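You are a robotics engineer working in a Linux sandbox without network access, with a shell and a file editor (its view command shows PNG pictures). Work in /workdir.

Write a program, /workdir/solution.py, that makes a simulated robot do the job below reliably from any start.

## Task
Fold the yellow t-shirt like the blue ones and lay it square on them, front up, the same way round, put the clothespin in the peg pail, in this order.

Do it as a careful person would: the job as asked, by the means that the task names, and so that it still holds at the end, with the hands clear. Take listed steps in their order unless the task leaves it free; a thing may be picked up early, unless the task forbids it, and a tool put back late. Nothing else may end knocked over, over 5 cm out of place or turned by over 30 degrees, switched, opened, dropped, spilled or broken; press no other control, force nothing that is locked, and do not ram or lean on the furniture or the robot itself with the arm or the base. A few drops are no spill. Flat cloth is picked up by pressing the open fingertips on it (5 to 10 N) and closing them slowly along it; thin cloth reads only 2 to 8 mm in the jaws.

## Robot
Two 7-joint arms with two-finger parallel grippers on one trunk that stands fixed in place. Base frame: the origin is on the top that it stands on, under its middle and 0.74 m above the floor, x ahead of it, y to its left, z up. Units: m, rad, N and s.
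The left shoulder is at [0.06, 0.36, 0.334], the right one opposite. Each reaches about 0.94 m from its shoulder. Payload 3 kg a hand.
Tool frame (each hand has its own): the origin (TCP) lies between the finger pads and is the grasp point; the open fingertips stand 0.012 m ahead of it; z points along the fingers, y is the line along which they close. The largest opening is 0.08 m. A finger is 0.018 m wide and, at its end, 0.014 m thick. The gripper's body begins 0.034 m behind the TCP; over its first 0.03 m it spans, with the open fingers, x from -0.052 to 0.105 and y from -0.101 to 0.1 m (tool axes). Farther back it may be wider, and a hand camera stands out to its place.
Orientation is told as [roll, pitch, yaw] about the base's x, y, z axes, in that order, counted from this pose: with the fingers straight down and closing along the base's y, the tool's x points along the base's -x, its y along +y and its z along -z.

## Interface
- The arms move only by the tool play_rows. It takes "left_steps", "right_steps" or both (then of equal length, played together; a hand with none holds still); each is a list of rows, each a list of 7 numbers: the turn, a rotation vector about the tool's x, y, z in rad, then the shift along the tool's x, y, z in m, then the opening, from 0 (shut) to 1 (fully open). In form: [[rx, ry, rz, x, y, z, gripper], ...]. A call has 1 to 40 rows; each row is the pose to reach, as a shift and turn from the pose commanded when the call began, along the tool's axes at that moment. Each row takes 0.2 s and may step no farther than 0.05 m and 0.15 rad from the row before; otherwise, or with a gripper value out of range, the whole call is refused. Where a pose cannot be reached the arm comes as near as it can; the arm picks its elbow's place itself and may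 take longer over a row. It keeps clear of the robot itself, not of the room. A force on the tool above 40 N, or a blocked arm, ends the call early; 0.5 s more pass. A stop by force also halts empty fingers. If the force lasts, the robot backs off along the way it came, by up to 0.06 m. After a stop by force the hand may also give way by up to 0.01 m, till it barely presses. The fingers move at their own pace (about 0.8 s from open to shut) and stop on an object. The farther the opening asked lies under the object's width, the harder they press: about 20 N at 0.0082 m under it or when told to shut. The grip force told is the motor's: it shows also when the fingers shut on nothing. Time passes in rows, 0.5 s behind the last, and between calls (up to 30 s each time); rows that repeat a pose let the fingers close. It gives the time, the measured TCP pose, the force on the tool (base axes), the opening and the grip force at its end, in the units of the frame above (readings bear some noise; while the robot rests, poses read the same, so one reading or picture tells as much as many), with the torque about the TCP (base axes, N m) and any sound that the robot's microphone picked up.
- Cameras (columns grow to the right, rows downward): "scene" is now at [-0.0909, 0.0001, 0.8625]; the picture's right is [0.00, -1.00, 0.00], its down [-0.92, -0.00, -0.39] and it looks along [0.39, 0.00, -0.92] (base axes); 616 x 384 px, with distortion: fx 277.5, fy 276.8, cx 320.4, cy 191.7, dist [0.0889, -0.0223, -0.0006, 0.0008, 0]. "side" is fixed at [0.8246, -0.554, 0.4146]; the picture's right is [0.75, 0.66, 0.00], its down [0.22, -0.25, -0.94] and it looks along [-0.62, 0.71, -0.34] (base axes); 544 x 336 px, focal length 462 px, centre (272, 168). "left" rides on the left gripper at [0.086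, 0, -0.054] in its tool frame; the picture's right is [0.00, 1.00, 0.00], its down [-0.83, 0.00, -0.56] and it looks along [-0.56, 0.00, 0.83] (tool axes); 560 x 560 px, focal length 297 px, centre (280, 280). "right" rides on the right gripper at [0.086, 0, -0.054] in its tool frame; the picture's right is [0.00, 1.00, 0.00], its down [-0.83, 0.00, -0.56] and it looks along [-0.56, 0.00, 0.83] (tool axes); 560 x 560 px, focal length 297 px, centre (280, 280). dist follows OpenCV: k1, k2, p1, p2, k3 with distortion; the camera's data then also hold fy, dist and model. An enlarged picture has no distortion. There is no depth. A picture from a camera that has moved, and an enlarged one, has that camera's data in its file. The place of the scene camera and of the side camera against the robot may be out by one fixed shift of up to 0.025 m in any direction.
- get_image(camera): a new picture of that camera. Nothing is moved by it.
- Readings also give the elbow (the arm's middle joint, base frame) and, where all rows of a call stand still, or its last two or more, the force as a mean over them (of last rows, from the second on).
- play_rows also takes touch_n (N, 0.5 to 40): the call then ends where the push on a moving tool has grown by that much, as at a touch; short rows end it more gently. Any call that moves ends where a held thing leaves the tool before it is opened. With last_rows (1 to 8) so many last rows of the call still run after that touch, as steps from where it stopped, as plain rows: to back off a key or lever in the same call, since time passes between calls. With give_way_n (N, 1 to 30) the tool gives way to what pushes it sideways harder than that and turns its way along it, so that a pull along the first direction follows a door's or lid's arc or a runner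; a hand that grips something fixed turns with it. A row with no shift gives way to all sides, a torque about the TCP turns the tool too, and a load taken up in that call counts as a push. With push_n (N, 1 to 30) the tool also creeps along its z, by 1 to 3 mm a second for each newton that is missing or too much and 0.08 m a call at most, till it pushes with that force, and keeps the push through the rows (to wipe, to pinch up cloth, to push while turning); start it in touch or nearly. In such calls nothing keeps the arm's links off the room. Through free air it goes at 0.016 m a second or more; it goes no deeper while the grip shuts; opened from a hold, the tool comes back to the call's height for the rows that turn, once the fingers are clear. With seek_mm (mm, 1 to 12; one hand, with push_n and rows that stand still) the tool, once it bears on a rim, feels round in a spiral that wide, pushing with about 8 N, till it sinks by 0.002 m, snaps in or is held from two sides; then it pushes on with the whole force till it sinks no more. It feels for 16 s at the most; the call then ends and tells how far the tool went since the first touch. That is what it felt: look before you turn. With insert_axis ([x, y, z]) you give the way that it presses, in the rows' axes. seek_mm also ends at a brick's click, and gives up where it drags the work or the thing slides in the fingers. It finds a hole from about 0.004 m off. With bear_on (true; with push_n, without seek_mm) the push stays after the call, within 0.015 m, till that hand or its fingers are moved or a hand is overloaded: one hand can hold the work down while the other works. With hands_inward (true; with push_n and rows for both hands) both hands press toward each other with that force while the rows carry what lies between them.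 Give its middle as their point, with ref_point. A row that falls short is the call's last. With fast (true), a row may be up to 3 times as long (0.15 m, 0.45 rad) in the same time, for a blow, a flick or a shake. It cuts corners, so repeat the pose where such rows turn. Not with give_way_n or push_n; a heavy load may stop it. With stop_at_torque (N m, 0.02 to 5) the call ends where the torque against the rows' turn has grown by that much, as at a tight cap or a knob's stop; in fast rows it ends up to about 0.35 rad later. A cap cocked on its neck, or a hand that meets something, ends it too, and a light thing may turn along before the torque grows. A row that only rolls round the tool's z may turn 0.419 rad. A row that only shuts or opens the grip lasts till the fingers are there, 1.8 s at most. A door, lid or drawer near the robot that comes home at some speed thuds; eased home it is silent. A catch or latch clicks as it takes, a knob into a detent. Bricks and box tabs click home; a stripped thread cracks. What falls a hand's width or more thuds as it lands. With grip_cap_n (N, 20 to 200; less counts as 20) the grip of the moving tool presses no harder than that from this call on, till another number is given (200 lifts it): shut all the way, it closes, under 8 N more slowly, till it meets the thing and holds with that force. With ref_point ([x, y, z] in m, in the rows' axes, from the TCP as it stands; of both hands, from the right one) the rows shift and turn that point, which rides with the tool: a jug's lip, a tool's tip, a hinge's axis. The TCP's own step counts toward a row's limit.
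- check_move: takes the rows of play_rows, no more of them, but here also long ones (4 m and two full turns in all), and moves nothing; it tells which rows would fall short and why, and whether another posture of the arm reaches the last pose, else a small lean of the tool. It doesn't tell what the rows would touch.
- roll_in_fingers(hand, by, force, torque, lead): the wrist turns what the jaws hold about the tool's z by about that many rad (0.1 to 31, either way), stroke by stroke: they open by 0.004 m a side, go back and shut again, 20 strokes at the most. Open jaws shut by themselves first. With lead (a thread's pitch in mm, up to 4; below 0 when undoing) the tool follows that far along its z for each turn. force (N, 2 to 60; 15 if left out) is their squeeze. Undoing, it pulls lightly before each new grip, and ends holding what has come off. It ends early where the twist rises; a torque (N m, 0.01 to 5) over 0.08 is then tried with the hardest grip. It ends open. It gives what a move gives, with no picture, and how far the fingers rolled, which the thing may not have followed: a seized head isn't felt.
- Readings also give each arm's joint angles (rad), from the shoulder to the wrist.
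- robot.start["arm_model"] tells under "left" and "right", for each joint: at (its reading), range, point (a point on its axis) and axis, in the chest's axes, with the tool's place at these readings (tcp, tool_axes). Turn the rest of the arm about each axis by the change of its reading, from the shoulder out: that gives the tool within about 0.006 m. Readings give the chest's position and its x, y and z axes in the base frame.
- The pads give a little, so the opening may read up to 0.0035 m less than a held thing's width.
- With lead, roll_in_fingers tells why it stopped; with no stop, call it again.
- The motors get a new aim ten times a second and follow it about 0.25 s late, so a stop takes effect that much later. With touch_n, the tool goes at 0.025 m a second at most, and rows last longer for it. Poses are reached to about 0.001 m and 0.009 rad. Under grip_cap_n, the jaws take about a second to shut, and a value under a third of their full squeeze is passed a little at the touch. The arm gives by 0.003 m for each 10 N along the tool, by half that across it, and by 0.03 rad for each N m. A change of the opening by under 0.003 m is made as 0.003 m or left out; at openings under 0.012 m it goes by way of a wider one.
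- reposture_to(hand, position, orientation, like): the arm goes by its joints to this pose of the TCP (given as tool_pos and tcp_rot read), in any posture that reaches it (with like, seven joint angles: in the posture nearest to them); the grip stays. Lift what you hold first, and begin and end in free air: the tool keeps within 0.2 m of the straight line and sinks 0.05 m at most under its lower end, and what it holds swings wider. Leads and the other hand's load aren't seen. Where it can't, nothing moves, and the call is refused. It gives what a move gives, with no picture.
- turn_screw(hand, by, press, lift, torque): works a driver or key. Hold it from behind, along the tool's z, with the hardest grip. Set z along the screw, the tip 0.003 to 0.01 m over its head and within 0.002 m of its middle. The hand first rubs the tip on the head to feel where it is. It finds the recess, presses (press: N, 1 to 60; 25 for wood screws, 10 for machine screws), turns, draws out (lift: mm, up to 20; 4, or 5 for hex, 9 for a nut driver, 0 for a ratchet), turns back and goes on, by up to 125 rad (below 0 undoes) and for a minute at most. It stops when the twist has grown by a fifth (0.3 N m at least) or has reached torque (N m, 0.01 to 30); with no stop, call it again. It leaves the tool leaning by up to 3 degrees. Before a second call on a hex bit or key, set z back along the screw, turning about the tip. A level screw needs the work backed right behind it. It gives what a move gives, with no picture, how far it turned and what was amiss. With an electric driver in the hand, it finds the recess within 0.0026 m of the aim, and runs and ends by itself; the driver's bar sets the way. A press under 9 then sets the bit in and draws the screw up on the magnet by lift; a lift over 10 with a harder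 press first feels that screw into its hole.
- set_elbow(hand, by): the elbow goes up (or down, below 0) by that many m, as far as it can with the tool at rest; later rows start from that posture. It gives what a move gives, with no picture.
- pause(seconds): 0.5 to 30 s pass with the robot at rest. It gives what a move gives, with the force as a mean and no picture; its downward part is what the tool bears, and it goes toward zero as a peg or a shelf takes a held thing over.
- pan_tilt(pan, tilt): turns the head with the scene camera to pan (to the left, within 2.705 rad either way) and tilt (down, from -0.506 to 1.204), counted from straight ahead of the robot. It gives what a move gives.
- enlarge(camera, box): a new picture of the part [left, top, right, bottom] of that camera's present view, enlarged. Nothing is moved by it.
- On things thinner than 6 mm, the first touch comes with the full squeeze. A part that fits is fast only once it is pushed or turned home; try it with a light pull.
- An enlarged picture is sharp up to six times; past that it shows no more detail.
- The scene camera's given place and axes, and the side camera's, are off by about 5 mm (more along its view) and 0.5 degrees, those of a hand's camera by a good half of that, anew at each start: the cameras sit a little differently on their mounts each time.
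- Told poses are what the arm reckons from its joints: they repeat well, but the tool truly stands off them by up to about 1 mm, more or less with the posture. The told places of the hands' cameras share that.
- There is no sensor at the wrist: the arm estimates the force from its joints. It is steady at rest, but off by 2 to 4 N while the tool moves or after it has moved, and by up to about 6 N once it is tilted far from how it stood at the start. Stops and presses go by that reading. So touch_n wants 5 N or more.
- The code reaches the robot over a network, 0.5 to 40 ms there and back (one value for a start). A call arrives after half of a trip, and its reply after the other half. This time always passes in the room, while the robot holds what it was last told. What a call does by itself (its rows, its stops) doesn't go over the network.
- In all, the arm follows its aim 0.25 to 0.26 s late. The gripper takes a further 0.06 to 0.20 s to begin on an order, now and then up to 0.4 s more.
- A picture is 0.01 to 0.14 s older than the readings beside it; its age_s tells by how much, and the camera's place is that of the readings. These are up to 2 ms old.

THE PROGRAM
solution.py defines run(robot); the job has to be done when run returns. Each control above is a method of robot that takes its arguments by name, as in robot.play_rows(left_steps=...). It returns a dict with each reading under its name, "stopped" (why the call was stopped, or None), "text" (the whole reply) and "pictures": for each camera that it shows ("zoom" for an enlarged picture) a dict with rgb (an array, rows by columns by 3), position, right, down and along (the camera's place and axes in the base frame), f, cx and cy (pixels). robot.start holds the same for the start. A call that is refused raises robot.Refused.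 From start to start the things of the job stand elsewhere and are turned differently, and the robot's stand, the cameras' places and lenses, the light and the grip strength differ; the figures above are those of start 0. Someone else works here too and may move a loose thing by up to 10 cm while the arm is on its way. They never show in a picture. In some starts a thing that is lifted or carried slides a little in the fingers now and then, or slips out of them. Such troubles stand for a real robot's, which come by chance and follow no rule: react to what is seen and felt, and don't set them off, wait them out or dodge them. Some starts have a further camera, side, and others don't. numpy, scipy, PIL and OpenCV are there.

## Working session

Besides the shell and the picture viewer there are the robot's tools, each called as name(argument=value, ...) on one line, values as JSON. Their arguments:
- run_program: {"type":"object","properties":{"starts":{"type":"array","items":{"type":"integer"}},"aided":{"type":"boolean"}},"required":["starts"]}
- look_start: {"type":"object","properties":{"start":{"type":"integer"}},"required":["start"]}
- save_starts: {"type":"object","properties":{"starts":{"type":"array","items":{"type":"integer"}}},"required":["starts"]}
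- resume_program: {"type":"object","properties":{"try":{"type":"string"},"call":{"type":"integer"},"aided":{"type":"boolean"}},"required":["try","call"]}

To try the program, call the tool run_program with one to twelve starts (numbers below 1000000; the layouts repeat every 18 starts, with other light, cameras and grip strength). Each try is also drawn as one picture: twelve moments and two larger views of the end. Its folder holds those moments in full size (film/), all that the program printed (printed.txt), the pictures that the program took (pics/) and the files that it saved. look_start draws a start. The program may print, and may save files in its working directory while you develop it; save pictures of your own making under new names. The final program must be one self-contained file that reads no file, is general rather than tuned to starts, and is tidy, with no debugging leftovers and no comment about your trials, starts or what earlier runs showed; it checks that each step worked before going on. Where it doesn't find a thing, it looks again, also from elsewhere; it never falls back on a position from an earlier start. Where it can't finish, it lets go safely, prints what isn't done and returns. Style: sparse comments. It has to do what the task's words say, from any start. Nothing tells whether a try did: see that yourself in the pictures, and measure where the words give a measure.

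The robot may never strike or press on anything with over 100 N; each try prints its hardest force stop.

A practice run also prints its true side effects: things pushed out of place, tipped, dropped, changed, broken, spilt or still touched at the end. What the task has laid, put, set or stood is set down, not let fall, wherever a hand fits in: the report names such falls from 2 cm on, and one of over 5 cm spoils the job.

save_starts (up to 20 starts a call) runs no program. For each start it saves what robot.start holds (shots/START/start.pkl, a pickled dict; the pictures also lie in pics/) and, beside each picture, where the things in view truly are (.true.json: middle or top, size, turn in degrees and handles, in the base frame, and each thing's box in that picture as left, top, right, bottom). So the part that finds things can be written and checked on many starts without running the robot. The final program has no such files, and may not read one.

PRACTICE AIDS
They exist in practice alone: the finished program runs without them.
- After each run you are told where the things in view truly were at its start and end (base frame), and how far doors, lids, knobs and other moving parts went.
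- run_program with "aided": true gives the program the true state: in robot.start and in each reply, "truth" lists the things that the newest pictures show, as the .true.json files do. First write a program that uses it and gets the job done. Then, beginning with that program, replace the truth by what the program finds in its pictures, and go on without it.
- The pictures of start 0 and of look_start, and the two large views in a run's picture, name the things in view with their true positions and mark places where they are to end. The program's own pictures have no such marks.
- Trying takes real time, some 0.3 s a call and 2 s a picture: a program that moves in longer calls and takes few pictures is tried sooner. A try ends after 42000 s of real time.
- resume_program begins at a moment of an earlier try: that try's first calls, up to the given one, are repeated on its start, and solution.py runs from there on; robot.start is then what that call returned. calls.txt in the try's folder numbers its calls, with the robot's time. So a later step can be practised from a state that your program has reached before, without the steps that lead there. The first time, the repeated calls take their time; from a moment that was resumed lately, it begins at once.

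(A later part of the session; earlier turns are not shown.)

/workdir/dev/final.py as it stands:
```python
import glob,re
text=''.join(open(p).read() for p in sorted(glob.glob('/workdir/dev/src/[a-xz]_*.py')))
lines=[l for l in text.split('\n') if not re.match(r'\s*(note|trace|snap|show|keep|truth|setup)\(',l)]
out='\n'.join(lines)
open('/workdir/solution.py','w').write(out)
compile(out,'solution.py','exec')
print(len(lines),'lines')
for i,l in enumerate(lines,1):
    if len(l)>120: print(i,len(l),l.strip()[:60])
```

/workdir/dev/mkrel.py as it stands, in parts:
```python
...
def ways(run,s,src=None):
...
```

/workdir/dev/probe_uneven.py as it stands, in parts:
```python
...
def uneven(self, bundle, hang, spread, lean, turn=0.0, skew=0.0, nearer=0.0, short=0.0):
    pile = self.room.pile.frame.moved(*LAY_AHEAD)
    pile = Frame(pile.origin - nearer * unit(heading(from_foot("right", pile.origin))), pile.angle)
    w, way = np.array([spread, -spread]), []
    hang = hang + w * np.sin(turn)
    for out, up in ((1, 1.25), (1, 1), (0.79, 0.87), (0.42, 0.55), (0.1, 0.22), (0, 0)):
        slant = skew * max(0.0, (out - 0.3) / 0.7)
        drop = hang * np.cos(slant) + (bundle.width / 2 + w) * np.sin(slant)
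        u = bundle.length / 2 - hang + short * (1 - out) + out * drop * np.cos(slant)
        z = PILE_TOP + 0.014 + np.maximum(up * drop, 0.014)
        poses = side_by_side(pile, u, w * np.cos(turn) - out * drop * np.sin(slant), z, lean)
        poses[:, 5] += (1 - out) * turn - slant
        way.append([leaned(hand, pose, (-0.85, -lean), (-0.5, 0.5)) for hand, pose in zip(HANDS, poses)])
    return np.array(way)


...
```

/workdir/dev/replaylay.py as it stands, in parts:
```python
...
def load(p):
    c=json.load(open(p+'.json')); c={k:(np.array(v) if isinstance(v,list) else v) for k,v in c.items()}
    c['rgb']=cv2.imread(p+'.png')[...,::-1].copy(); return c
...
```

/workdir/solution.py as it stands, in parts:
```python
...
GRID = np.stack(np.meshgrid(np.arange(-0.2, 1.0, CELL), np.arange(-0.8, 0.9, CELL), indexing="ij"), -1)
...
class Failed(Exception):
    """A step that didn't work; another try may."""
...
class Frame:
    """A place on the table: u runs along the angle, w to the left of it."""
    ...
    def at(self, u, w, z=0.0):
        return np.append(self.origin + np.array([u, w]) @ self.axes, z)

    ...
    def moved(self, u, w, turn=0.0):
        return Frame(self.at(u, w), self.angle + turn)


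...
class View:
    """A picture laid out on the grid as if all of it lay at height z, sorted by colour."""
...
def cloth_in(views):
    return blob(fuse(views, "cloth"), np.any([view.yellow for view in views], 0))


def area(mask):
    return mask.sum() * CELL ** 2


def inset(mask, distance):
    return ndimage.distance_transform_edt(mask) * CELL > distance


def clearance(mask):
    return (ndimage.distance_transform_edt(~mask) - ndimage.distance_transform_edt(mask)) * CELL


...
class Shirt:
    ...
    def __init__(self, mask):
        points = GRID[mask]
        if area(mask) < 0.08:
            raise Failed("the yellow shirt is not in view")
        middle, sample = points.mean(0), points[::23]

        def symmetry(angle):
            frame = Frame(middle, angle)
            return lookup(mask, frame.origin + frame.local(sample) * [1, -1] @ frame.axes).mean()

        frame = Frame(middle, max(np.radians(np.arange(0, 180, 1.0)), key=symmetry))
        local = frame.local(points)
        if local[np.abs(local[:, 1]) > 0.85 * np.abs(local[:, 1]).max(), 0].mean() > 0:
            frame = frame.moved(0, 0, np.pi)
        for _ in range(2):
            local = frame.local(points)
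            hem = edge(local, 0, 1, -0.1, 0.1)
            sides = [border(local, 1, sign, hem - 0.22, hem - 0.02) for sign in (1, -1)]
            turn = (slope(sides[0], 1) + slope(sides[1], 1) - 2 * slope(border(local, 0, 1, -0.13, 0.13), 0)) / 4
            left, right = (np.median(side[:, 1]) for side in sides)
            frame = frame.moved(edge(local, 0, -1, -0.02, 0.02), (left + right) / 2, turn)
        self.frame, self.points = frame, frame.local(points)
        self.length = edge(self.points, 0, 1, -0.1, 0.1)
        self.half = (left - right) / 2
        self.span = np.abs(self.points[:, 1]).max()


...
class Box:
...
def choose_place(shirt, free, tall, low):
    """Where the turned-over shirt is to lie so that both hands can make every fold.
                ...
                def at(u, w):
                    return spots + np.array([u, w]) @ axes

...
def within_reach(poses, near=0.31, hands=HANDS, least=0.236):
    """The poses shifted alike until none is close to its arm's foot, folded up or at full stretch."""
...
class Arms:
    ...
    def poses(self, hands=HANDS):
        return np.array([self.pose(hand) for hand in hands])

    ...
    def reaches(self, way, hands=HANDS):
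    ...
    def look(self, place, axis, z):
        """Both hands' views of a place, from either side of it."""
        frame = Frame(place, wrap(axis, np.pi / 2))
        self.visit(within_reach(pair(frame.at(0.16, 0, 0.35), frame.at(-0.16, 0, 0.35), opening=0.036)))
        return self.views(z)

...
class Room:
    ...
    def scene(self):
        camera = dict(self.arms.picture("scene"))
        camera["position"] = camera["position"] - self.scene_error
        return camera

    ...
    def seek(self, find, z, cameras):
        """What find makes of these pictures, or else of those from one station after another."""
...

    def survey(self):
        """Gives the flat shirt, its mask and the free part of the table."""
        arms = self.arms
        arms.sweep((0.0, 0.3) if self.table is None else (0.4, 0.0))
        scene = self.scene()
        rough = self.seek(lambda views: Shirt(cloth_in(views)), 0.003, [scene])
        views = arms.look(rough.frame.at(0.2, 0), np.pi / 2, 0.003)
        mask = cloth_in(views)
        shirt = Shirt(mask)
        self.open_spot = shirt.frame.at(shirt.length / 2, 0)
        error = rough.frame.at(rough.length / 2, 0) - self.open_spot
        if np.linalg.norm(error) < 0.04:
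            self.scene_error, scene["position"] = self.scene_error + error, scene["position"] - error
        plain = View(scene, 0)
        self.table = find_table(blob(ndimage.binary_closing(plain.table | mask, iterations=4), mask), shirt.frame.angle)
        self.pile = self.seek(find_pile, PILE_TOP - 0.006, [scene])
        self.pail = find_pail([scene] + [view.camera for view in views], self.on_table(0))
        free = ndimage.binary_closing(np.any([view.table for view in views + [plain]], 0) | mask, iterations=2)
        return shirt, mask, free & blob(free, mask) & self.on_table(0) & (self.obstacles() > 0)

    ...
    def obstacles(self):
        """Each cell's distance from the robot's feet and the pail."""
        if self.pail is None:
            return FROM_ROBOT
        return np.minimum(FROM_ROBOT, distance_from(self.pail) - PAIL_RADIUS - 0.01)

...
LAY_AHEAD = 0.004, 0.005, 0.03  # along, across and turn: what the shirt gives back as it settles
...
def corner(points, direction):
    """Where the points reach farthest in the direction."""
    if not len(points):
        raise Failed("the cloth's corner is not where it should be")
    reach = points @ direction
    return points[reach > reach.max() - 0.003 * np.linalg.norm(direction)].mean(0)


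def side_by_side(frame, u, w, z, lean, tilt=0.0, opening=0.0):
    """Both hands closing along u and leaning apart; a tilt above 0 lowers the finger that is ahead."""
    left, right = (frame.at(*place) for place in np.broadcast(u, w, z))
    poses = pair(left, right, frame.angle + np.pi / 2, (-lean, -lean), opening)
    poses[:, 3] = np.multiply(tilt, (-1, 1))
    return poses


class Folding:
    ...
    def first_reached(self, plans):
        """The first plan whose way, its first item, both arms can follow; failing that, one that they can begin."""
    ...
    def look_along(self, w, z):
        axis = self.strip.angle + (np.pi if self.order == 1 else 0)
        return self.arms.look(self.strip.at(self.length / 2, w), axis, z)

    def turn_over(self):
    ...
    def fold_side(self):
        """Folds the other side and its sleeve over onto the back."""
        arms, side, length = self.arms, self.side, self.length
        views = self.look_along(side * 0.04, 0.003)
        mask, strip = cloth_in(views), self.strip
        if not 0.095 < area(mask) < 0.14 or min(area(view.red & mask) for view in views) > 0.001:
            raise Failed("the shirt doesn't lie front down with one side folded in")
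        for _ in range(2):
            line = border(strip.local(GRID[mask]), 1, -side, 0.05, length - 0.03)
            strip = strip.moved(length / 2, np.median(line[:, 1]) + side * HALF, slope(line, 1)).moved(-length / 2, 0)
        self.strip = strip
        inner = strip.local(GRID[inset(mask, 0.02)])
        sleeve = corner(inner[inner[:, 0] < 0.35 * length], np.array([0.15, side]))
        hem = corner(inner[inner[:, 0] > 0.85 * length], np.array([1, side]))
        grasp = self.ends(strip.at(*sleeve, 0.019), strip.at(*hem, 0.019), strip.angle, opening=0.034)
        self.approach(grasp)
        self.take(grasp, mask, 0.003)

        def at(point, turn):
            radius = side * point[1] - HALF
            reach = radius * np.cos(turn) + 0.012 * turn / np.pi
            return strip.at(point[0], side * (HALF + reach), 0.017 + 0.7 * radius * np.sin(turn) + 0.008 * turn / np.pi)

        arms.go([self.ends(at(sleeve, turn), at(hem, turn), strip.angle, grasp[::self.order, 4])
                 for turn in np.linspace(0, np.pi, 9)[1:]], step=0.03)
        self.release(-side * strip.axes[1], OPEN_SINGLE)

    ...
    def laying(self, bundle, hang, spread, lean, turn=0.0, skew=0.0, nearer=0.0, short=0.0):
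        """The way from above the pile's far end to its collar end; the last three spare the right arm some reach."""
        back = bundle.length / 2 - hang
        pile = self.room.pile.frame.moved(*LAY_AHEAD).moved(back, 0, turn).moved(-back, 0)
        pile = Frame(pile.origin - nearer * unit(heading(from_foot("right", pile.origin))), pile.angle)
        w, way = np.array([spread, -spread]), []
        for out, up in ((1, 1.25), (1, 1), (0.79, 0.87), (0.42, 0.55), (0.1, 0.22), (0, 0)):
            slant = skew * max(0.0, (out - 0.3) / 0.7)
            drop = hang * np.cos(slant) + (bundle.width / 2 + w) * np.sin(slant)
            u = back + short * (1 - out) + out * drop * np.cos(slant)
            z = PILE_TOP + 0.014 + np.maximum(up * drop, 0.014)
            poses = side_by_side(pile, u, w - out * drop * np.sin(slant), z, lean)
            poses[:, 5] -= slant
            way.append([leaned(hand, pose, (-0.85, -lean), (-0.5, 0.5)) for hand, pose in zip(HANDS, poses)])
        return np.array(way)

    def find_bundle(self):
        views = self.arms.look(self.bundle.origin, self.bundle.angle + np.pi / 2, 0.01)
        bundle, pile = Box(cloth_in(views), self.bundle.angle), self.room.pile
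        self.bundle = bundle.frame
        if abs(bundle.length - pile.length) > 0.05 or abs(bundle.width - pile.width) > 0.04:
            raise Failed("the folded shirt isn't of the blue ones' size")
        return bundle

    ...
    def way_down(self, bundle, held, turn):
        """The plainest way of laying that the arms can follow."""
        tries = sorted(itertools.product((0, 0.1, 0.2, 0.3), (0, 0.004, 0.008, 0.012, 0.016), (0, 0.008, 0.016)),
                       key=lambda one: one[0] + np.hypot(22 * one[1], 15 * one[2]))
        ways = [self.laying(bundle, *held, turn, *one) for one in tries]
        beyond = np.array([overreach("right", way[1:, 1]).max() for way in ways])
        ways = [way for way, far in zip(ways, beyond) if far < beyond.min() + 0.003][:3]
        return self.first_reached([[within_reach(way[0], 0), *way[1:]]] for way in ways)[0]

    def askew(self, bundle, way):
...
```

```bash
cd /workdir/dev; python - <<'E'
import glob
def sub(old,new):
    hits=[p for p in glob.glob('src/*.py') if old in open(p).read()]
    assert len(hits)==1,(old,hits)
    s=open(hits[0]).read(); assert s.count(old)==1,old
    open(hits[0],'w').write(s.replace(old,new))
sub('''        back = bundle.length / 2 - hang
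        pile = self.room.pile.frame.moved(*LAY_AHEAD).moved(back, 0, turn).moved(-back, 0)
''','''        pile = self.room.pile.frame.moved(*LAY_AHEAD)
''')
sub('''        w, way = np.array([spread, -spread]), []
        for out, up in ((1, 1.25)''','''        w, way = np.array([spread, -spread]), []
        # A shirt that comes down askew hangs longer from one hand than from the other.
        hang = hang + w * np.sin(turn)
        for out, up in ((1, 1.25)''')
sub('''            u = back + short * (1 - out) + out * drop * np.cos(slant)
''','''            u = bundle.length / 2 - hang + short * (1 - out) + out * drop * np.cos(slant)
''')
sub('''            poses = side_by_side(pile, u, w - out * drop * np.sin(slant), z, lean)
            poses[:, 5] -= slant
''','''            poses = side_by_side(pile, u, w * np.cos(turn) - out * drop * np.sin(slant), z, lean)
            poses[:, 5] += (1 - out) * turn - slant
''')
sub('''        """The plainest way of laying that the arms can follow."""
''','''        """The plainest way of laying that the arms can follow; failing that, one drawn in to within their reach."""
''')
sub('''        ways = [way for way, far in zip(ways, beyond) if far < beyond.min() + 0.003][:3]
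        return self.first_reached([[within_reach(way[0], 0), *way[1:]]] for way in ways)[0]
''','''        ways = [[within_reach(way[0], 0), *way[1:]] for way, far in zip(ways, beyond) if far < beyond.min() + 0.003][:3]
        drawn_in = [within_reach(poses, 0) for poses in ways[0]]
        return next((way for way in ways if self.arms.reaches(way)), drawn_in)
''')
sub('''def inset(mask, distance):''','''def middle_of(mask):
    if area(mask) < 0.01:
        raise Failed("the shirt is not in view")
    return GRID[mask].mean(0)


def inset(mask, distance):''')
sub('''        points = GRID[mask]
        frame = Frame(points.mean(0), angle)
''','''        points, frame = GRID[mask], Frame(middle_of(mask), angle)
''')
sub('''    def survey(self):
''','''    def look_at_shirt(self, place, axis, z):
        """Both hands' views of the shirt, which is sought from elsewhere if it isn't at the place."""
        views = self.arms.look(place, axis, z)
        if area(cloth_in(views)) < 0.01:
            place = self.seek(lambda others: middle_of(cloth_in(others)), z, [self.scene()])
            views = self.arms.look(place, axis, z)
        return views

    def survey(self):
''')
sub('''        return self.arms.look(self.strip.at(self.length / 2, w), axis, z)
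''','''        return self.room.look_at_shirt(self.strip.at(self.length / 2, w), axis, z)
''')
sub('''        views = self.arms.look(self.bundle.origin, self.bundle.angle + np.pi / 2, 0.01)
''','''        views = self.room.look_at_shirt(self.bundle.origin, self.bundle.angle + np.pi / 2, 0.01)
''')
sub('''        sleeve = corner(inner[inner[:, 0] < 0.35 * length], np.array([0.15, side]))
        hem = corner(inner[inner[:, 0] > 0.85 * length], np.array([1, side]))
''','''        from_hem = inner[:, 0].max() - inner[:, 0]
        sleeve = corner(inner[from_hem > 0.6 * length], np.array([0.15, side]))
        hem = corner(inner[from_hem < 0.11 * length], np.array([1, side]))
''')
E
python final.py; diff ../solution.py final_061.py; cat replayplan.py | head -40
```

```text
1316 lines
130,135d129
< def middle_of(mask):
<     if area(mask) < 0.01:
<         raise Failed("the shirt is not in view")
<     return GRID[mask].mean(0)
< 
< 
220c214,215
<         points, frame = GRID[mask], Frame(middle_of(mask), angle)
---
>         points = GRID[mask]
>         frame = Frame(points.mean(0), angle)
655,662d649
<     def look_at_shirt(self, place, axis, z):
<         """Both hands' views of the shirt, which is sought from elsewhere if it isn't at the place."""
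<         views = self.arms.look(place, axis, z)
<         if area(cloth_in(views)) < 0.01:
<             place = self.seek(lambda others: middle_of(cloth_in(others)), z, [self.scene()])
<             views = self.arms.look(place, axis, z)
<         return views
< 
801c788
<         return self.room.look_at_shirt(self.strip.at(self.length / 2, w), axis, z)
---
>         return self.arms.look(self.strip.at(self.length / 2, w), axis, z)
844,846c831,832
<         from_hem = inner[:, 0].max() - inner[:, 0]
<         sleeve = corner(inner[from_hem > 0.6 * length], np.array([0.15, side]))
<         hem = corner(inner[from_hem < 0.11 * length], np.array([1, side]))
---
>         sleeve = corner(inner[inner[:, 0] < 0.35 * length], np.array([0.15, side]))
>         hem = corner(inner[inner[:, 0] > 0.85 * length], np.array([1, side]))
897c883,884
<         pile = self.room.pile.frame.moved(*LAY_AHEAD)
---
>         back = bundle.length / 2 - hang
>         pile = self.room.pile.frame.moved(*LAY_AHEAD).moved(back, 0, turn).moved(-back, 0)
900,901d886
<         # A shirt that comes down askew hangs longer from one hand than from the other.
<         hang = hang + w * np.sin(turn)
905c890
<             u = bundle.length / 2 - hang + short * (1 - out) + out * drop * np.cos(slant)
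---
>             u = back + short * (1 - out) + out * drop * np.cos(slant)
907,908c892,893
<             poses = side_by_side(pile, u, w * np.cos(turn) - out * drop * np.sin(slant), z, lean)
<             poses[:, 5] += (1 - out) * turn - slant
---
>             poses = side_by_side(pile, u, w - out * drop * np.sin(slant), z, lean)
>             poses[:, 5] -= slant
913c898
<         views = self.room.look_at_shirt(self.bundle.origin, self.bundle.angle + np.pi / 2, 0.01)
---
>         views = self.arms.look(self.bundle.origin, self.bundle.angle + np.pi / 2, 0.01)
965c950
<         """The plainest way of laying that the arms can follow; failing that, one drawn in to within their reach."""
---
>         """The plainest way of laying that the arms can follow."""
970,972c955,956
<         ways = [[within_reach(way[0], 0), *way[1:]] for way, far in zip(ways, beyond) if far < beyond.min() + 0.003][:3]
<         drawn_in = [within_reach(poses, 0) for poses in ways[0]]
<         return next((way for way in ways if self.arms.reaches(way)), drawn_in)
---
>         ways = [way for way, far in zip(ways, beyond) if far < beyond.min() + 0.003][:3]
>         return self.first_reached([[within_reach(way[0], 0), *way[1:]]] for way in ways)[0]
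import sys, glob, types, numpy as np, json, cv2
from multiprocessing import Pool
def load(p):
    c=json.load(open(p+'.json')); c={k:(np.array(v) if isinstance(v,list) else v) for k,v in c.items()}
    c['rgb']=cv2.imread(p+'.png')[...,::-1].copy(); return c
base=open('/workdir/solution.py').read().replace("best = (risk[index], Frame(spots[index], angle), side, order)","best = (risk[index], Frame(spots[index], angle), side, order); LOG[:]=np.array(margins)[:,index]")
names=['open']+['outl%d'%i for i in range(16)]
def pm(n,tall): return [n+h+k for h in 'LR' for k in ['near','far','gap']+(['t1','t2','t3'] if tall else [])]
names+=pm('hang',0)+pm('laid',1)+pm('side',1)+pm('mid',0)+pm('collar',1)+['lowC1','lowC2']+pm('hem',1)+['lowH1','lowH2','br1','br2']
VAR={'now':('',''),'m15':("w * 0.18)) for","w * 0.18)) - 0.015 for"),'m30':("w * 0.18)) for","w * 0.18)) - 0.03 for")}
def job(a):
    run,s=a; d=f'../runs/{run}_start{s}'; P=[p[:-4] for p in sorted(glob.glob(d+'/pics/*.png')) if '000_' not in p]; out=[]
    for name,(x,y) in VAR.items():
        M={'LOG':[]}; exec(compile(base.replace(x,y) if x else base,'s','exec'),M); m=types.SimpleNamespace(**M)
        arms=types.SimpleNamespace(sweep=lambda *a:None,picture=lambda c:load(P[0]),look=lambda p,a,z:[m.View(load(q),z) for q in P[1:3]])
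        room=m.Room(arms); shirt,mask,free=room.survey()
        f,side,order=m.choose_place(shirt,free,room.obstacles(),m.clearance(room.pile.mask)); L=np.array(M['LOG'])
        out.append('%s %s %s %.0f side %d order %d  '%(s,name,f.origin.round(2),np.degrees(f.angle),side,order)+' '.join('%s %.3f'%(names[i],L[i]) for i in np.argsort(L)[:7]))
    return '\n'.join(out)
if __name__=='__main__':
    J=[(sp.split(':')[0],s) for sp in sys.argv[1:] for s in sp.split(':')[1].split(',')]
    with Pool(8) as p:
        for l in p.imap(job,J): print(l)
```

```bash
cd /workdir/dev; cat > t_side.py <<'E'
import sys, glob, types, numpy as np
from multiprocessing import Pool
from replaylay import load
class Got(Exception): pass
def mod(f):
    M={}; exec(compile(open(f).read(),'s','exec'),M); return types.SimpleNamespace(**M)
def job(d):
    P=[p[:-4] for p in sorted(glob.glob(d+'/pics/*.png')) if '000_' not in p]; out=[]
    for f,shift in (('final_061.py',0),('../solution.py',0),('../solution.py',0.1),('../solution.py',-0.1)):
        m=mod(f)
        arms=types.SimpleNamespace(sweep=lambda *a:None,picture=lambda c:load(P[0]),look=lambda p,a,z:[m.View(load(q),z) for q in P[1:3]])
        room=m.Room(arms); shirt,mask,free=room.survey()
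        j=m.Folding(arms,room); j.strip,j.side,j.order=m.choose_place(shirt,free,room.obstacles(),m.clearance(room.pile.mask)); j.length=shirt.length
        j.strip=j.strip.moved(shift,0)
        arms.look=lambda p,a,z:[m.View(load(q),z) for q in P[5:7]]
        def approach(p): raise Got(p)
        j.approach=approach
        try: j.fold_side()
        except Got as g: out.append(g.args[0][:,:2])
        except m.Failed as e: return d[-8:]+' '+str(e)
    return d[-8:]+' '+' '.join('%.1f'%(1000*np.abs(o-out[0]).max()) for o in out[1:])
if __name__=='__main__':
    with Pool(8) as p: print(' | '.join(p.map(job,sorted(glob.glob('../runs/059_*')+glob.glob('../runs/060_*')))))
    m=mod('../solution.py'); d='../runs/061_start299/pics/'; asked=[]
    def look(p,a,z):
        asked.append(np.round(p[:2],3)); return [m.View(load(d+q),z) for q in (('132_left','133_right') if len(asked)==1 else ('124_left','125_right'))]
    arms=types.SimpleNamespace(look=look,sweep=lambda *a:None,picture=lambda c:load(d+{'scene':'003_scene','left':'124_left','right':'125_right'}[c]))
    m.Room(arms).look_at_shirt(np.array([0.35,-0.04]),0,0.01); print(asked)
E
timeout 560 python t_side.py; timeout 200 python mock.py 0 11 2>&1 | tail -8 | cut -c1-200
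```

```text
start228 0.0 0.0 0.0 | start229 0.0 0.0 0.0 | start230 0.0 0.0 0.0 | start231 0.0 0.0 0.3 | start232 0.0 0.0 0.0 | start233 0.0 0.0 0.0 | start234 0.0 0.0 0.0 | start235 0.0 0.0 0.0 | start236 0.0 0.0 0.0 | start237 0.0 0.3 0.0 | start239 0.0 0.0 0.0 | start244 0.0 0.0 0.0 | start238 0.0 0.0 0.0 | start240 0.0 0.0 0.0 | start241 0.0 0.5 0.5 | start242 0.0 0.5 0.0 | start243 0.0 0.5 0.0 | start245 0.0 0.0 0.0 | start253 0.0 0.0 0.4 | start259 0.0 0.0 0.0 | start262 0.0 0.3 0.0 | start263 0.0 0.0 0.0 | start280 0.0 0.5 0.0 | start298 0.0 0.0 0.0
[array([ 0.35, -0.04]), array([0.332, 0.122])]
Still running in the background as job /tmp/bash_jobs.1000/5a3b481c635e (pid 8097).
```

```bash
cd /workdir/dev; sleep 100; cat /tmp/bash_jobs.1000/5a3b481c635e/stdout | tail -5 | cut -c1-200; cat /tmp/bash_jobs.1000/5a3b481c635e/stderr | tail -3; cp ../solution.py final_064.py; rm -rf src_064; cp -r src src_064
```

```text
start228 0.0 0.0 0.0 | start229 0.0 0.0 0.0 | start230 0.0 0.0 0.0 | start231 0.0 0.0 0.3 | start232 0.0 0.0 0.0 | start233 0.0 0.0 0.0 | start234 0.0 0.0 0.0 | start235 0.0 0.0 0.0 | start236 0.0 0.0
[array([ 0.35, -0.04]), array([0.332, 0.122])]
0 times [29.1, 13.9, 19.1, 28.4, 1.7, 26.2]
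11 times [31.3, 22.7, 24.5, 37.6, 6.1, 27.2]
```

run_program(starts=[425,443,461,479,497,515,349,316,300,302,306,309])

```text
start 425: the program ran to its end; ended at 203 s after 112 calls; force stops 0; side effects: none; picture: runs/064_start425/film.png
truly, at the start (base frame, m): small yellow t-shirt middle [0.317, 0.119, 0.002], its own corners (two of the hem, then the upper outer ends) [[0.393, -0.157, 0.002], [0.602, 0.103, 0.002], [0.387, 0.387, 0.003], [0.07, -0.006, 0.003]], the middle of its top edge [0.16, 0.246, 0.002], 100% lying open; clothespin middle [0.28, 0.48, 0.005], turned 73.0 degrees; peg pail middle [0.493, 0.562, 0.043], turned 46.0 degrees
truly, at the end (base frame, m): small yellow t-shirt middle [0.681, 0.396, 0.055], its own corners (two of the hem, then the upper outer ends) [[0.595, 0.425, 0.045], [0.614, 0.454, 0.048], [0.642, 0.36, 0.051], [0.673, 0.472, 0.059]], the middle of its top edge [0.585, 0.427, 0.043], 25% lying open; clothespin middle [0.491, 0.562, 0.009], turned 34.0 degrees; peg pail middle [0.493, 0.562, 0.043], turned 46.0 degrees; small folded blue t-shirt middle [0.684, 0.401, 0.031], turned 67.0 degrees; small folded blue t-shirt middle [0.672, 0.401, 0.01], turned 64.0 degrees
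done: the shirt lies square on the pile
done: the clothespin is in the pail

start 443: the program ran to its end; ended at 214 s after 120 calls; force stops 0; side effects: none; picture: runs/064_start443/film.png
truly, at the start (base frame, m): small yellow t-shirt middle [0.317, 0.119, 0.002], its own corners (two of the hem, then the upper outer ends) [[0.393, -0.156, 0.002], [0.602, 0.103, 0.002], [0.387, 0.387, 0.003], [0.07, -0.006, 0.003]], the middle of its top edge [0.16, 0.246, 0.002], 100% lying open; clothespin middle [0.28, 0.48, 0.005], turned 73.0 degrees; peg pail middle [0.493, 0.562, 0.043], turned 46.0 degrees; small folded blue t-shirt middle [0.683, 0.401, 0.031], turned 67.0 degrees; small folded blue t-shirt middle [0.672, 0.401, 0.01], turned 64.0 degrees
truly, at the end (base frame, m): small yellow t-shirt middle [0.687, 0.393, 0.055], its own corners (two of the hem, then the upper outer ends) [[0.597, 0.427, 0.053], [0.609, 0.431, 0.053], [0.647, 0.346, 0.05], [0.676, 0.465, 0.058]], the middle of its top edge [0.592, 0.438, 0.05], 25% lying open; clothespin middle [0.487, 0.556, 0.009], turned 25.0 degrees; peg pail middle [0.493, 0.562, 0.043], turned 46.0 degrees; small folded blue t-shirt middle [0.683, 0.401, 0.031], turned 67.0 degrees; small folded blue t-shirt middle [0.672, 0.401, 0.01], turned 64.0 degrees
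done: the shirt lies square on the pile
done: the clothespin is in the pail

start 461: the program ran to its end; ended at 215 s after 120 calls; force stops 0; side effects: none; picture: runs/064_start461/film.png
truly, at the start (base frame, m): small yellow t-shirt middle [0.317, 0.119, 0.002], its own corners (two of the hem, then the upper outer ends) [[0.393, -0.156, 0.002], [0.602, 0.103, 0.002], [0.387, 0.387, 0.003], [0.07, -0.006, 0.003]], the middle of its top edge [0.16, 0.246, 0.002], 100% lying open; clothespin middle [0.28, 0.48, 0.005], turned 73.0 degrees; peg pail middle [0.493, 0.562, 0.043], turned 46.0 degrees; small folded blue t-shirt middle [0.683, 0.401, 0.031], turned 67.0 degrees; small folded blue t-shirt middle [0.672, 0.401, 0.01], turned 64.0 degrees
truly, at the end (base frame, m): small yellow t-shirt middle [0.682, 0.396, 0.055], its own corners (two of the hem, then the upper outer ends) [[0.593, 0.428, 0.05], [0.613, 0.463, 0.055], [0.659, 0.342, 0.051], [0.693, 0.461, 0.063]], the middle of its top edge [0.588, 0.448, 0.043], 26% lying open; clothespin middle [0.497, 0.559, 0.01], turned 35.0 degrees; peg pail middle [0.493, 0.562, 0.043], turned 46.0 degrees; small folded blue t-shirt middle [0.683, 0.401, 0.031], turned 67.0 degrees; small folded blue t-shirt middle [0.672, 0.401, 0.01], turned 64.0 degrees
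done: the shirt lies square on the pile
done: the clothespin is in the pail

start 479: the program ran to its end; ended at 264 s after 139 calls; force stops 0; side effects: none; picture: runs/064_start479/film.png
truly, at the start (base frame, m): small yellow t-shirt middle [0.317, 0.119, 0.002], its own corners (two of the hem, then the upper outer ends) [[0.393, -0.156, 0.002], [0.602, 0.103, 0.002], [0.387, 0.387, 0.003], [0.07, -0.006, 0.003]], the middle of its top edge [0.16, 0.246, 0.002], 100% lying open; clothespin middle [0.28, 0.48, 0.005], turned 73.0 degrees; peg pail middle [0.493, 0.562, 0.043], turned 46.0 degrees; small folded blue t-shirt middle [0.683, 0.401, 0.031], turned 67.0 degrees; small folded blue t-shirt middle [0.672, 0.401, 0.01], turned 64.0 degrees
truly, at the end (base frame, m): small yellow t-shirt middle [0.689, 0.393, 0.055], its own corners (two of the hem, then the upper outer ends) [[0.593, 0.408, 0.046], [0.618, 0.444, 0.052], [0.658, 0.355, 0.051], [0.681, 0.461, 0.061]], the middle of its top edge [0.589, 0.436, 0.043], 26% lying open; clothespin middle [0.488, 0.564, 0.009], turned 32.0 degrees; peg pail middle [0.493, 0.562, 0.043], turned 46.0 degrees; small folded blue t-shirt middle [0.683, 0.401, 0.031], turned 67.0 degrees; small folded blue t-shirt middle [0.672, 0.401, 0.01], turned 64.0 degrees
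done: the shirt lies square on the pile
put away: a move was stopped: stopped in row 12 (left hand): the held thing left the tool; the commanded pose is now the measured one
done: the clothespin is in the pail

start 497: the program ran to its end; ended at 219 s after 115 calls; force stops 0; side effects: none; picture: runs/064_start497/film.png
truly, at the start (base frame, m): small yellow t-shirt middle [0.317, 0.119, 0.002], its own corners (two of the hem, then the upper outer ends) [[0.393, -0.156, 0.002], [0.602, 0.103, 0.002], [0.387, 0.387, 0.003], [0.07, -0.006, 0.003]], the middle of its top edge [0.16, 0.246, 0.002], 100% lying open; clothespin middle [0.28, 0.48, 0.005], turned 73.0 degrees; peg pail middle [0.493, 0.562, 0.043], turned 46.0 degrees; small folded blue t-shirt middle [0.683, 0.401, 0.031], turned 67.0 degrees; small folded blue t-shirt middle [0.672, 0.401, 0.01], turned 64.0 degrees
truly, at the end (base frame, m): small yellow t-shirt middle [0.699, 0.392, 0.054], its own corners (two of the hem, then the upper outer ends) [[0.602, 0.406, 0.048], [0.617, 0.436, 0.056], [0.687, 0.346, 0.05], [0.691, 0.468, 0.056]], the middle of its top edge [0.599, 0.439, 0.051], 25% lying open; clothespin middle [0.493, 0.564, 0.009], turned 35.0 degrees; peg pail middle [0.493, 0.562, 0.043], turned 46.0 degrees; small folded blue t-shirt middle [0.683, 0.401, 0.031], turned 67.0 degrees; small folded blue t-shirt middle [0.672, 0.401, 0.01], turned 64.0 degrees
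done: the shirt lies square on the pile
done: the clothespin is in the pail

start 515: the program ran to its end; ended at 242 s after 135 calls; force stops 0; side effects: none; picture: runs/064_start515/film.png
truly, at the start (base frame, m): small yellow t-shirt middle [0.317, 0.119, 0.002], its own corners (two of the hem, then the upper outer ends) [[0.393, -0.157, 0.002], [0.602, 0.103, 0.002], [0.387, 0.387, 0.003], [0.07, -0.006, 0.003]], the middle of its top edge [0.16, 0.246, 0.002], 100% lying open; clothespin middle [0.28, 0.48, 0.005], turned 73.0 degrees; peg pail middle [0.493, 0.562, 0.043], turned 46.0 degrees
truly, at the end (base frame, m): small yellow t-shirt middle [0.684, 0.394, 0.055], its own corners (two of the hem, then the upper outer ends) [[0.589, 0.413, 0.047], [0.611, 0.455, 0.06], [0.662, 0.363, 0.05], [0.691, 0.465, 0.055]], the middle of its top edge [0.593, 0.435, 0.047], 24% lying open; clothespin middle [0.485, 0.567, 0.01], turned 37.0 degrees; peg pail middle [0.493, 0.562, 0.043], turned 46.0 degrees; small folded blue t-shirt middle [0.684, 0.401, 0.031], turned 67.0 degrees; small folded blue t-shirt middle [0.672, 0.401, 0.01], turned 64.0 degrees
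done: the shirt lies square on the pile
put away: a move was stopped: stopped in row 4 (left hand): the force on the tool changed by as much as was asked; the commanded pose now lies on the row's line, as far along as the tool got
done: the clothespin is in the pail

start 349: the program ran to its end; ended at 219 s after 118 calls; force stops 1, the hardest at 40 N; side effects: none; picture: runs/064_start349/film.png
truly, at the start (base frame, m): small yellow t-shirt middle [0.339, 0.109, 0.002], its own corners (two of the hem, then the upper outer ends) [[0.408, -0.168, 0.002], [0.623, 0.086, 0.002], [0.414, 0.375, 0.003], [0.089, -0.01, 0.003]], the middle of its top edge [0.184, 0.24, 0.002], 100% lying open; clothespin middle [0.219, 0.595, 0.005], turned 127.0 degrees; peg pail middle [0.41, 0.525, 0.043], turned -109.0 degrees; small folded blue t-shirt middle [0.703, 0.369, 0.031], turned 57.0 degrees; small folded blue t-shirt middle [0.687, 0.368, 0.01], turned 54.0 degrees
truly, at the end (base frame, m): small yellow t-shirt middle [0.713, 0.355, 0.055], its own corners (two of the hem, then the upper outer ends) [[0.623, 0.394, 0.046], [0.647, 0.422, 0.056], [0.683, 0.315, 0.05], [0.726, 0.435, 0.061]], the middle of its top edge [0.633, 0.409, 0.044], 24% lying open; clothespin middle [0.402, 0.525, 0.009], turned 29.0 degrees; peg pail middle [0.41, 0.525, 0.043], turned -109.0 degrees; small folded blue t-shirt middle [0.703, 0.369, 0.031], turned 57.0 degrees; small folded blue t-shirt middle [0.687, 0.368, 0.01], turned 54.0 degrees
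done: the shirt lies square on the pile
done: the clothespin is in the pail

start 316: the program ran to its end; ended at 210 s after 117 calls; force stops 0; side effects: none; picture: runs/064_start316/film.png
truly, at the start (base frame, m): small yellow t-shirt middle [0.339, 0.105, 0.002], its own corners (two of the hem, then the upper outer ends) [[0.385, -0.177, 0.002], [0.621, 0.058, 0.002], [0.437, 0.364, 0.003], [0.08, 0.008, 0.003]], the middle of its top edge [0.196, 0.248, 0.002], 100% lying open; clothespin middle [0.298, 0.483, 0.005], turned -27.0 degrees; peg pail middle [0.406, 0.596, 0.043], turned 78.0 degrees; small folded blue t-shirt middle [0.604, 0.413, 0.031], turned 30.0 degrees; small folded blue t-shirt middle [0.598, 0.42, 0.01], turned 28.0 degrees
truly, at the end (base frame, m): small yellow t-shirt middle [0.609, 0.4, 0.056], its own corners (two of the hem, then the upper outer ends) [[0.543, 0.476, 0.045], [0.571, 0.486, 0.051], [0.586, 0.399, 0.05], [0.654, 0.454, 0.056]], the middle of its top edge [0.562, 0.485, 0.048], 24% lying open; clothespin middle [0.402, 0.602, 0.009], turned 31.0 degrees; peg pail middle [0.406, 0.596, 0.043], turned 78.0 degrees; small folded blue t-shirt middle [0.604, 0.414, 0.031], turned 31.0 degrees; small folded blue t-shirt middle [0.598, 0.42, 0.01], turned 28.0 degrees
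done: the shirt lies square on the pile
done: the clothespin is in the pail

start 300: the program ran to its end; ended at 227 s after 127 calls; force stops 0; side effects: none; picture: runs/064_start300/film.png
truly, at the start (base frame, m): small yellow t-shirt middle [0.36, -0.099, 0.002], its own corners (two of the hem, then the upper outer ends) [[0.632, -0.183, 0.002], [0.527, 0.133, 0.002], [0.178, 0.105, 0.002], [0.33, -0.374, 0.003]], the middle of its top edge [0.168, -0.162, 0.002], 100% lying open; clothespin middle [0.074, 0.193, 0.005], turned -140.0 degrees; peg pail middle [0.232, 0.315, 0.043], turned 10.0 degrees; small folded blue t-shirt middle [0.49, 0.344, 0.031], turned 79.0 degrees; small folded blue t-shirt middle [0.48, 0.346, 0.01], turned 76.0 degrees
truly, at the end (base frame, m): small yellow t-shirt middle [0.502, 0.34, 0.054], its own corners (two of the hem, then the upper outer ends) [[0.406, 0.344, 0.06], [0.416, 0.382, 0.056], [0.459, 0.278, 0.055], [0.521, 0.378, 0.058]], the middle of its top edge [0.394, 0.349, 0.044], 25% lying open; clothespin middle [0.23, 0.318, 0.009], turned -29.0 degrees; peg pail middle [0.232, 0.315, 0.043], turned 10.0 degrees; small folded blue t-shirt middle [0.49, 0.344, 0.031], turned 79.0 degrees; small folded blue t-shirt middle [0.48, 0.346, 0.01], turned 76.0 degrees
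done: the shirt lies square on the pile
done: the clothespin is in the pail

start 302: the program ran to its end; ended at 245 s after 123 calls; force stops 0; side effects: none; picture: runs/064_start302/film.png
truly, at the start (base frame, m): small yellow t-shirt middle [0.366, -0.149, 0.002], its own corners (two of the hem, then the upper outer ends) [[0.604, -0.307, 0.002], [0.591, 0.026, 0.002], [0.242, 0.098, 0.003], [0.261, -0.406, 0.003]], the middle of its top edge [0.163, -0.157, 0.002], 100% lying open; clothespin middle [0.197, 0.093, 0.005], turned -135.0 degrees; peg pail middle [0.249, 0.316, 0.043], turned -100.0 degrees; small folded blue t-shirt middle [0.488, 0.251, 0.031], turned 93.0 degrees; small folded blue t-shirt middle [0.477, 0.246, 0.01], turned 90.0 degrees
truly, at the end (base frame, m): small yellow t-shirt middle [0.498, 0.245, 0.054], its own corners (two of the hem, then the upper outer ends) [[0.401, 0.227, 0.053], [0.407, 0.267, 0.051], [0.466, 0.181, 0.058], [0.503, 0.283, 0.05]], the middle of its top edge [0.392, 0.235, 0.044], 25% lying open; clothespin middle [0.256, 0.313, 0.009], turned 151.0 degrees; peg pail middle [0.249, 0.316, 0.043], turned -100.0 degrees; small folded blue t-shirt middle [0.488, 0.251, 0.031], turned 93.0 degrees; small folded blue t-shirt middle [0.477, 0.246, 0.01], turned 90.0 degrees
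done: the shirt lies square on the pile
done: the clothespin is in the pail

start 306: the program ran to its end; ended at 213 s after 125 calls; force stops 0; side effects: none; picture: runs/064_start306/film.png
truly, at the start (base frame, m): small yellow t-shirt middle [0.354, -0.155, 0.002], its own corners (two of the hem, then the upper outer ends) [[0.605, -0.291, 0.002], [0.563, 0.039, 0.002], [0.208, 0.081, 0.003], [0.272, -0.419, 0.003]], the middle of its top edge [0.153, -0.18, 0.002], 100% lying open; clothespin middle [0.006, 0.215, 0.005], turned -131.0 degrees; peg pail middle [0.199, 0.224, 0.043], turned 154.0 degrees; small folded blue t-shirt middle [0.488, 0.245, 0.031], turned 86.0 degrees; small folded blue t-shirt middle [0.478, 0.246, 0.01], turned 83.0 degrees
truly, at the end (base frame, m): small yellow t-shirt middle [0.495, 0.243, 0.054], its own corners (two of the hem, then the upper outer ends) [[0.402, 0.228, 0.061], [0.4, 0.268, 0.05], [0.459, 0.178, 0.057], [0.493, 0.267, 0.049]], the middle of its top edge [0.394, 0.246, 0.045], 25% lying open; clothespin middle [0.194, 0.231, 0.009], turned -61.0 degrees; peg pail middle [0.199, 0.224, 0.043], turned 154.0 degrees; small folded blue t-shirt middle [0.488, 0.245, 0.031], turned 86.0 degrees; small folded blue t-shirt middle [0.478, 0.246, 0.01], turned 83.0 degrees
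done: the shirt lies square on the pile
done: the clothespin is in the pail

start 309: the program ran to its end; ended at 220 s after 124 calls; force stops 0; side effects: none; picture: runs/064_start309/film.png
truly, at the start (base frame, m): small yellow t-shirt middle [0.374, -0.154, 0.002], its own corners (two of the hem, then the upper outer ends) [[0.576, -0.355, 0.002], [0.629, -0.027, 0.002], [0.301, 0.113, 0.003], [0.22, -0.385, 0.003]], the middle of its top edge [0.174, -0.122, 0.002], 100% lying open; clothespin middle [0.002, 0.194, 0.005], turned 46.0 degrees; peg pail middle [0.248, 0.344, 0.043], turned 65.0 degrees; small folded blue t-shirt middle [0.515, 0.28, 0.031], turned 81.0 degrees; small folded blue t-shirt middle [0.505, 0.284, 0.01], turned 79.0 degrees
truly, at the end (base frame, m): small yellow t-shirt middle [0.525, 0.279, 0.054], its own corners (two of the hem, then the upper outer ends) [[0.438, 0.277, 0.055], [0.444, 0.31, 0.05], [0.482, 0.217, 0.057], [0.509, 0.336, 0.051]], the middle of its top edge [0.425, 0.289, 0.045], 25% lying open; clothespin middle [0.255, 0.341, 0.009], turned 154.0 degrees; peg pail middle [0.248, 0.344, 0.043], turned 65.0 degrees; small folded blue t-shirt middle [0.515, 0.28, 0.031], turned 81.0 degrees; small folded blue t-shirt middle [0.505, 0.284, 0.01], turned 79.0 degrees
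done: the shirt lies square on the pile
done: the clothespin is in the pail
```

```bash
cd /workdir/dev; python endcheck.py 064 2>&1 | tail -12; python verify.py 064 425 443 461 479 497 515 349 316 300 302 306 309 2>&1 | tail -12
```

```text
064_start300 off 0.005 out 0.006 own 0.008 gap 0.011 fill 0.99 xor 0.0048 turn -1.6
064_start302 off 0.006 out 0.007 own 0.005 gap 0.010 fill 0.98 xor 0.0039 turn -1.3
064_start306 off 0.003 out 0.008 own 0.007 gap 0.010 fill 0.98 xor 0.0032 turn -0.3
064_start309 off 0.005 out 0.011 own 0.007 gap 0.014 fill 0.98 xor 0.0050 turn +0.2
064_start316 off 0.014 out 0.009 own 0.006 gap 0.015 fill 0.98 xor 0.0064 turn -2.6
064_start349 off 0.009 out 0.008 own 0.006 gap 0.021 fill 0.97 xor 0.0040 turn -1.1
064_start425 off 0.010 out 0.013 own 0.007 gap 0.008 fill 0.99 xor 0.0031 turn -0.1
064_start443 off 0.008 out 0.006 own 0.009 gap 0.013 fill 0.99 xor 0.0028 turn +1.0
064_start461 off 0.017 out 0.022 own 0.014 gap 0.014 fill 0.97 xor 0.0047 turn -3.1
064_start479 off 0.008 out 0.009 own 0.005 gap 0.009 fill 0.97 xor 0.0024 turn +0.2
064_start497 off 0.014 out 0.014 own 0.008 gap 0.015 fill 0.99 xor 0.0035 turn +4.0
064_start515 off 0.009 out 0.010 own 0.005 gap 0.010 fill 0.97 xor 0.0033 turn -1.7
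425 size diff -0.016 -0.011 edges collar -0.002 fold -0.015 sides -0.007 -0.004 turn -0.6 out 0.003
443 size diff -0.016 -0.012 edges collar -0.007 fold -0.009 sides -0.012 +0.000 turn +0.6 out 0.006
461 size diff -0.015 +0.000 edges collar +0.004 fold -0.019 sides -0.005 +0.005 turn -3.4 out 0.016
479 size diff -0.007 -0.005 edges collar -0.001 fold -0.006 sides -0.007 +0.003 turn -0.4 out 0.008
497 size diff -0.018 -0.012 edges collar -0.020 fold +0.002 sides -0.013 +0.001 turn +3.6 out 0.008
515 size diff -0.017 -0.008 edges collar -0.003 fold -0.014 sides -0.011 +0.003 turn -2.2 out 0.011
349 size diff -0.016 -0.009 edges collar -0.018 fold +0.002 sides -0.007 -0.002 turn -1.3 out 0.006
316 size diff -0.018 -0.012 edges collar -0.018 fold -0.001 sides -0.009 -0.004 turn -2.2 out 0.004
300 size diff -0.018 -0.006 edges collar -0.013 fold -0.006 sides -0.004 -0.002 turn -1.9 out 0.004
302 size diff -0.016 -0.007 edges collar -0.007 fold -0.009 sides -0.005 -0.001 turn -3.7 out 0.007
306 size diff -0.018 -0.005 edges collar -0.008 fold -0.010 sides -0.004 -0.001 turn -0.9 out 0.007
309 size diff -0.015 -0.002 edges collar -0.013 fold -0.001 sides +0.000 -0.003 turn -0.1 out 0.007
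```

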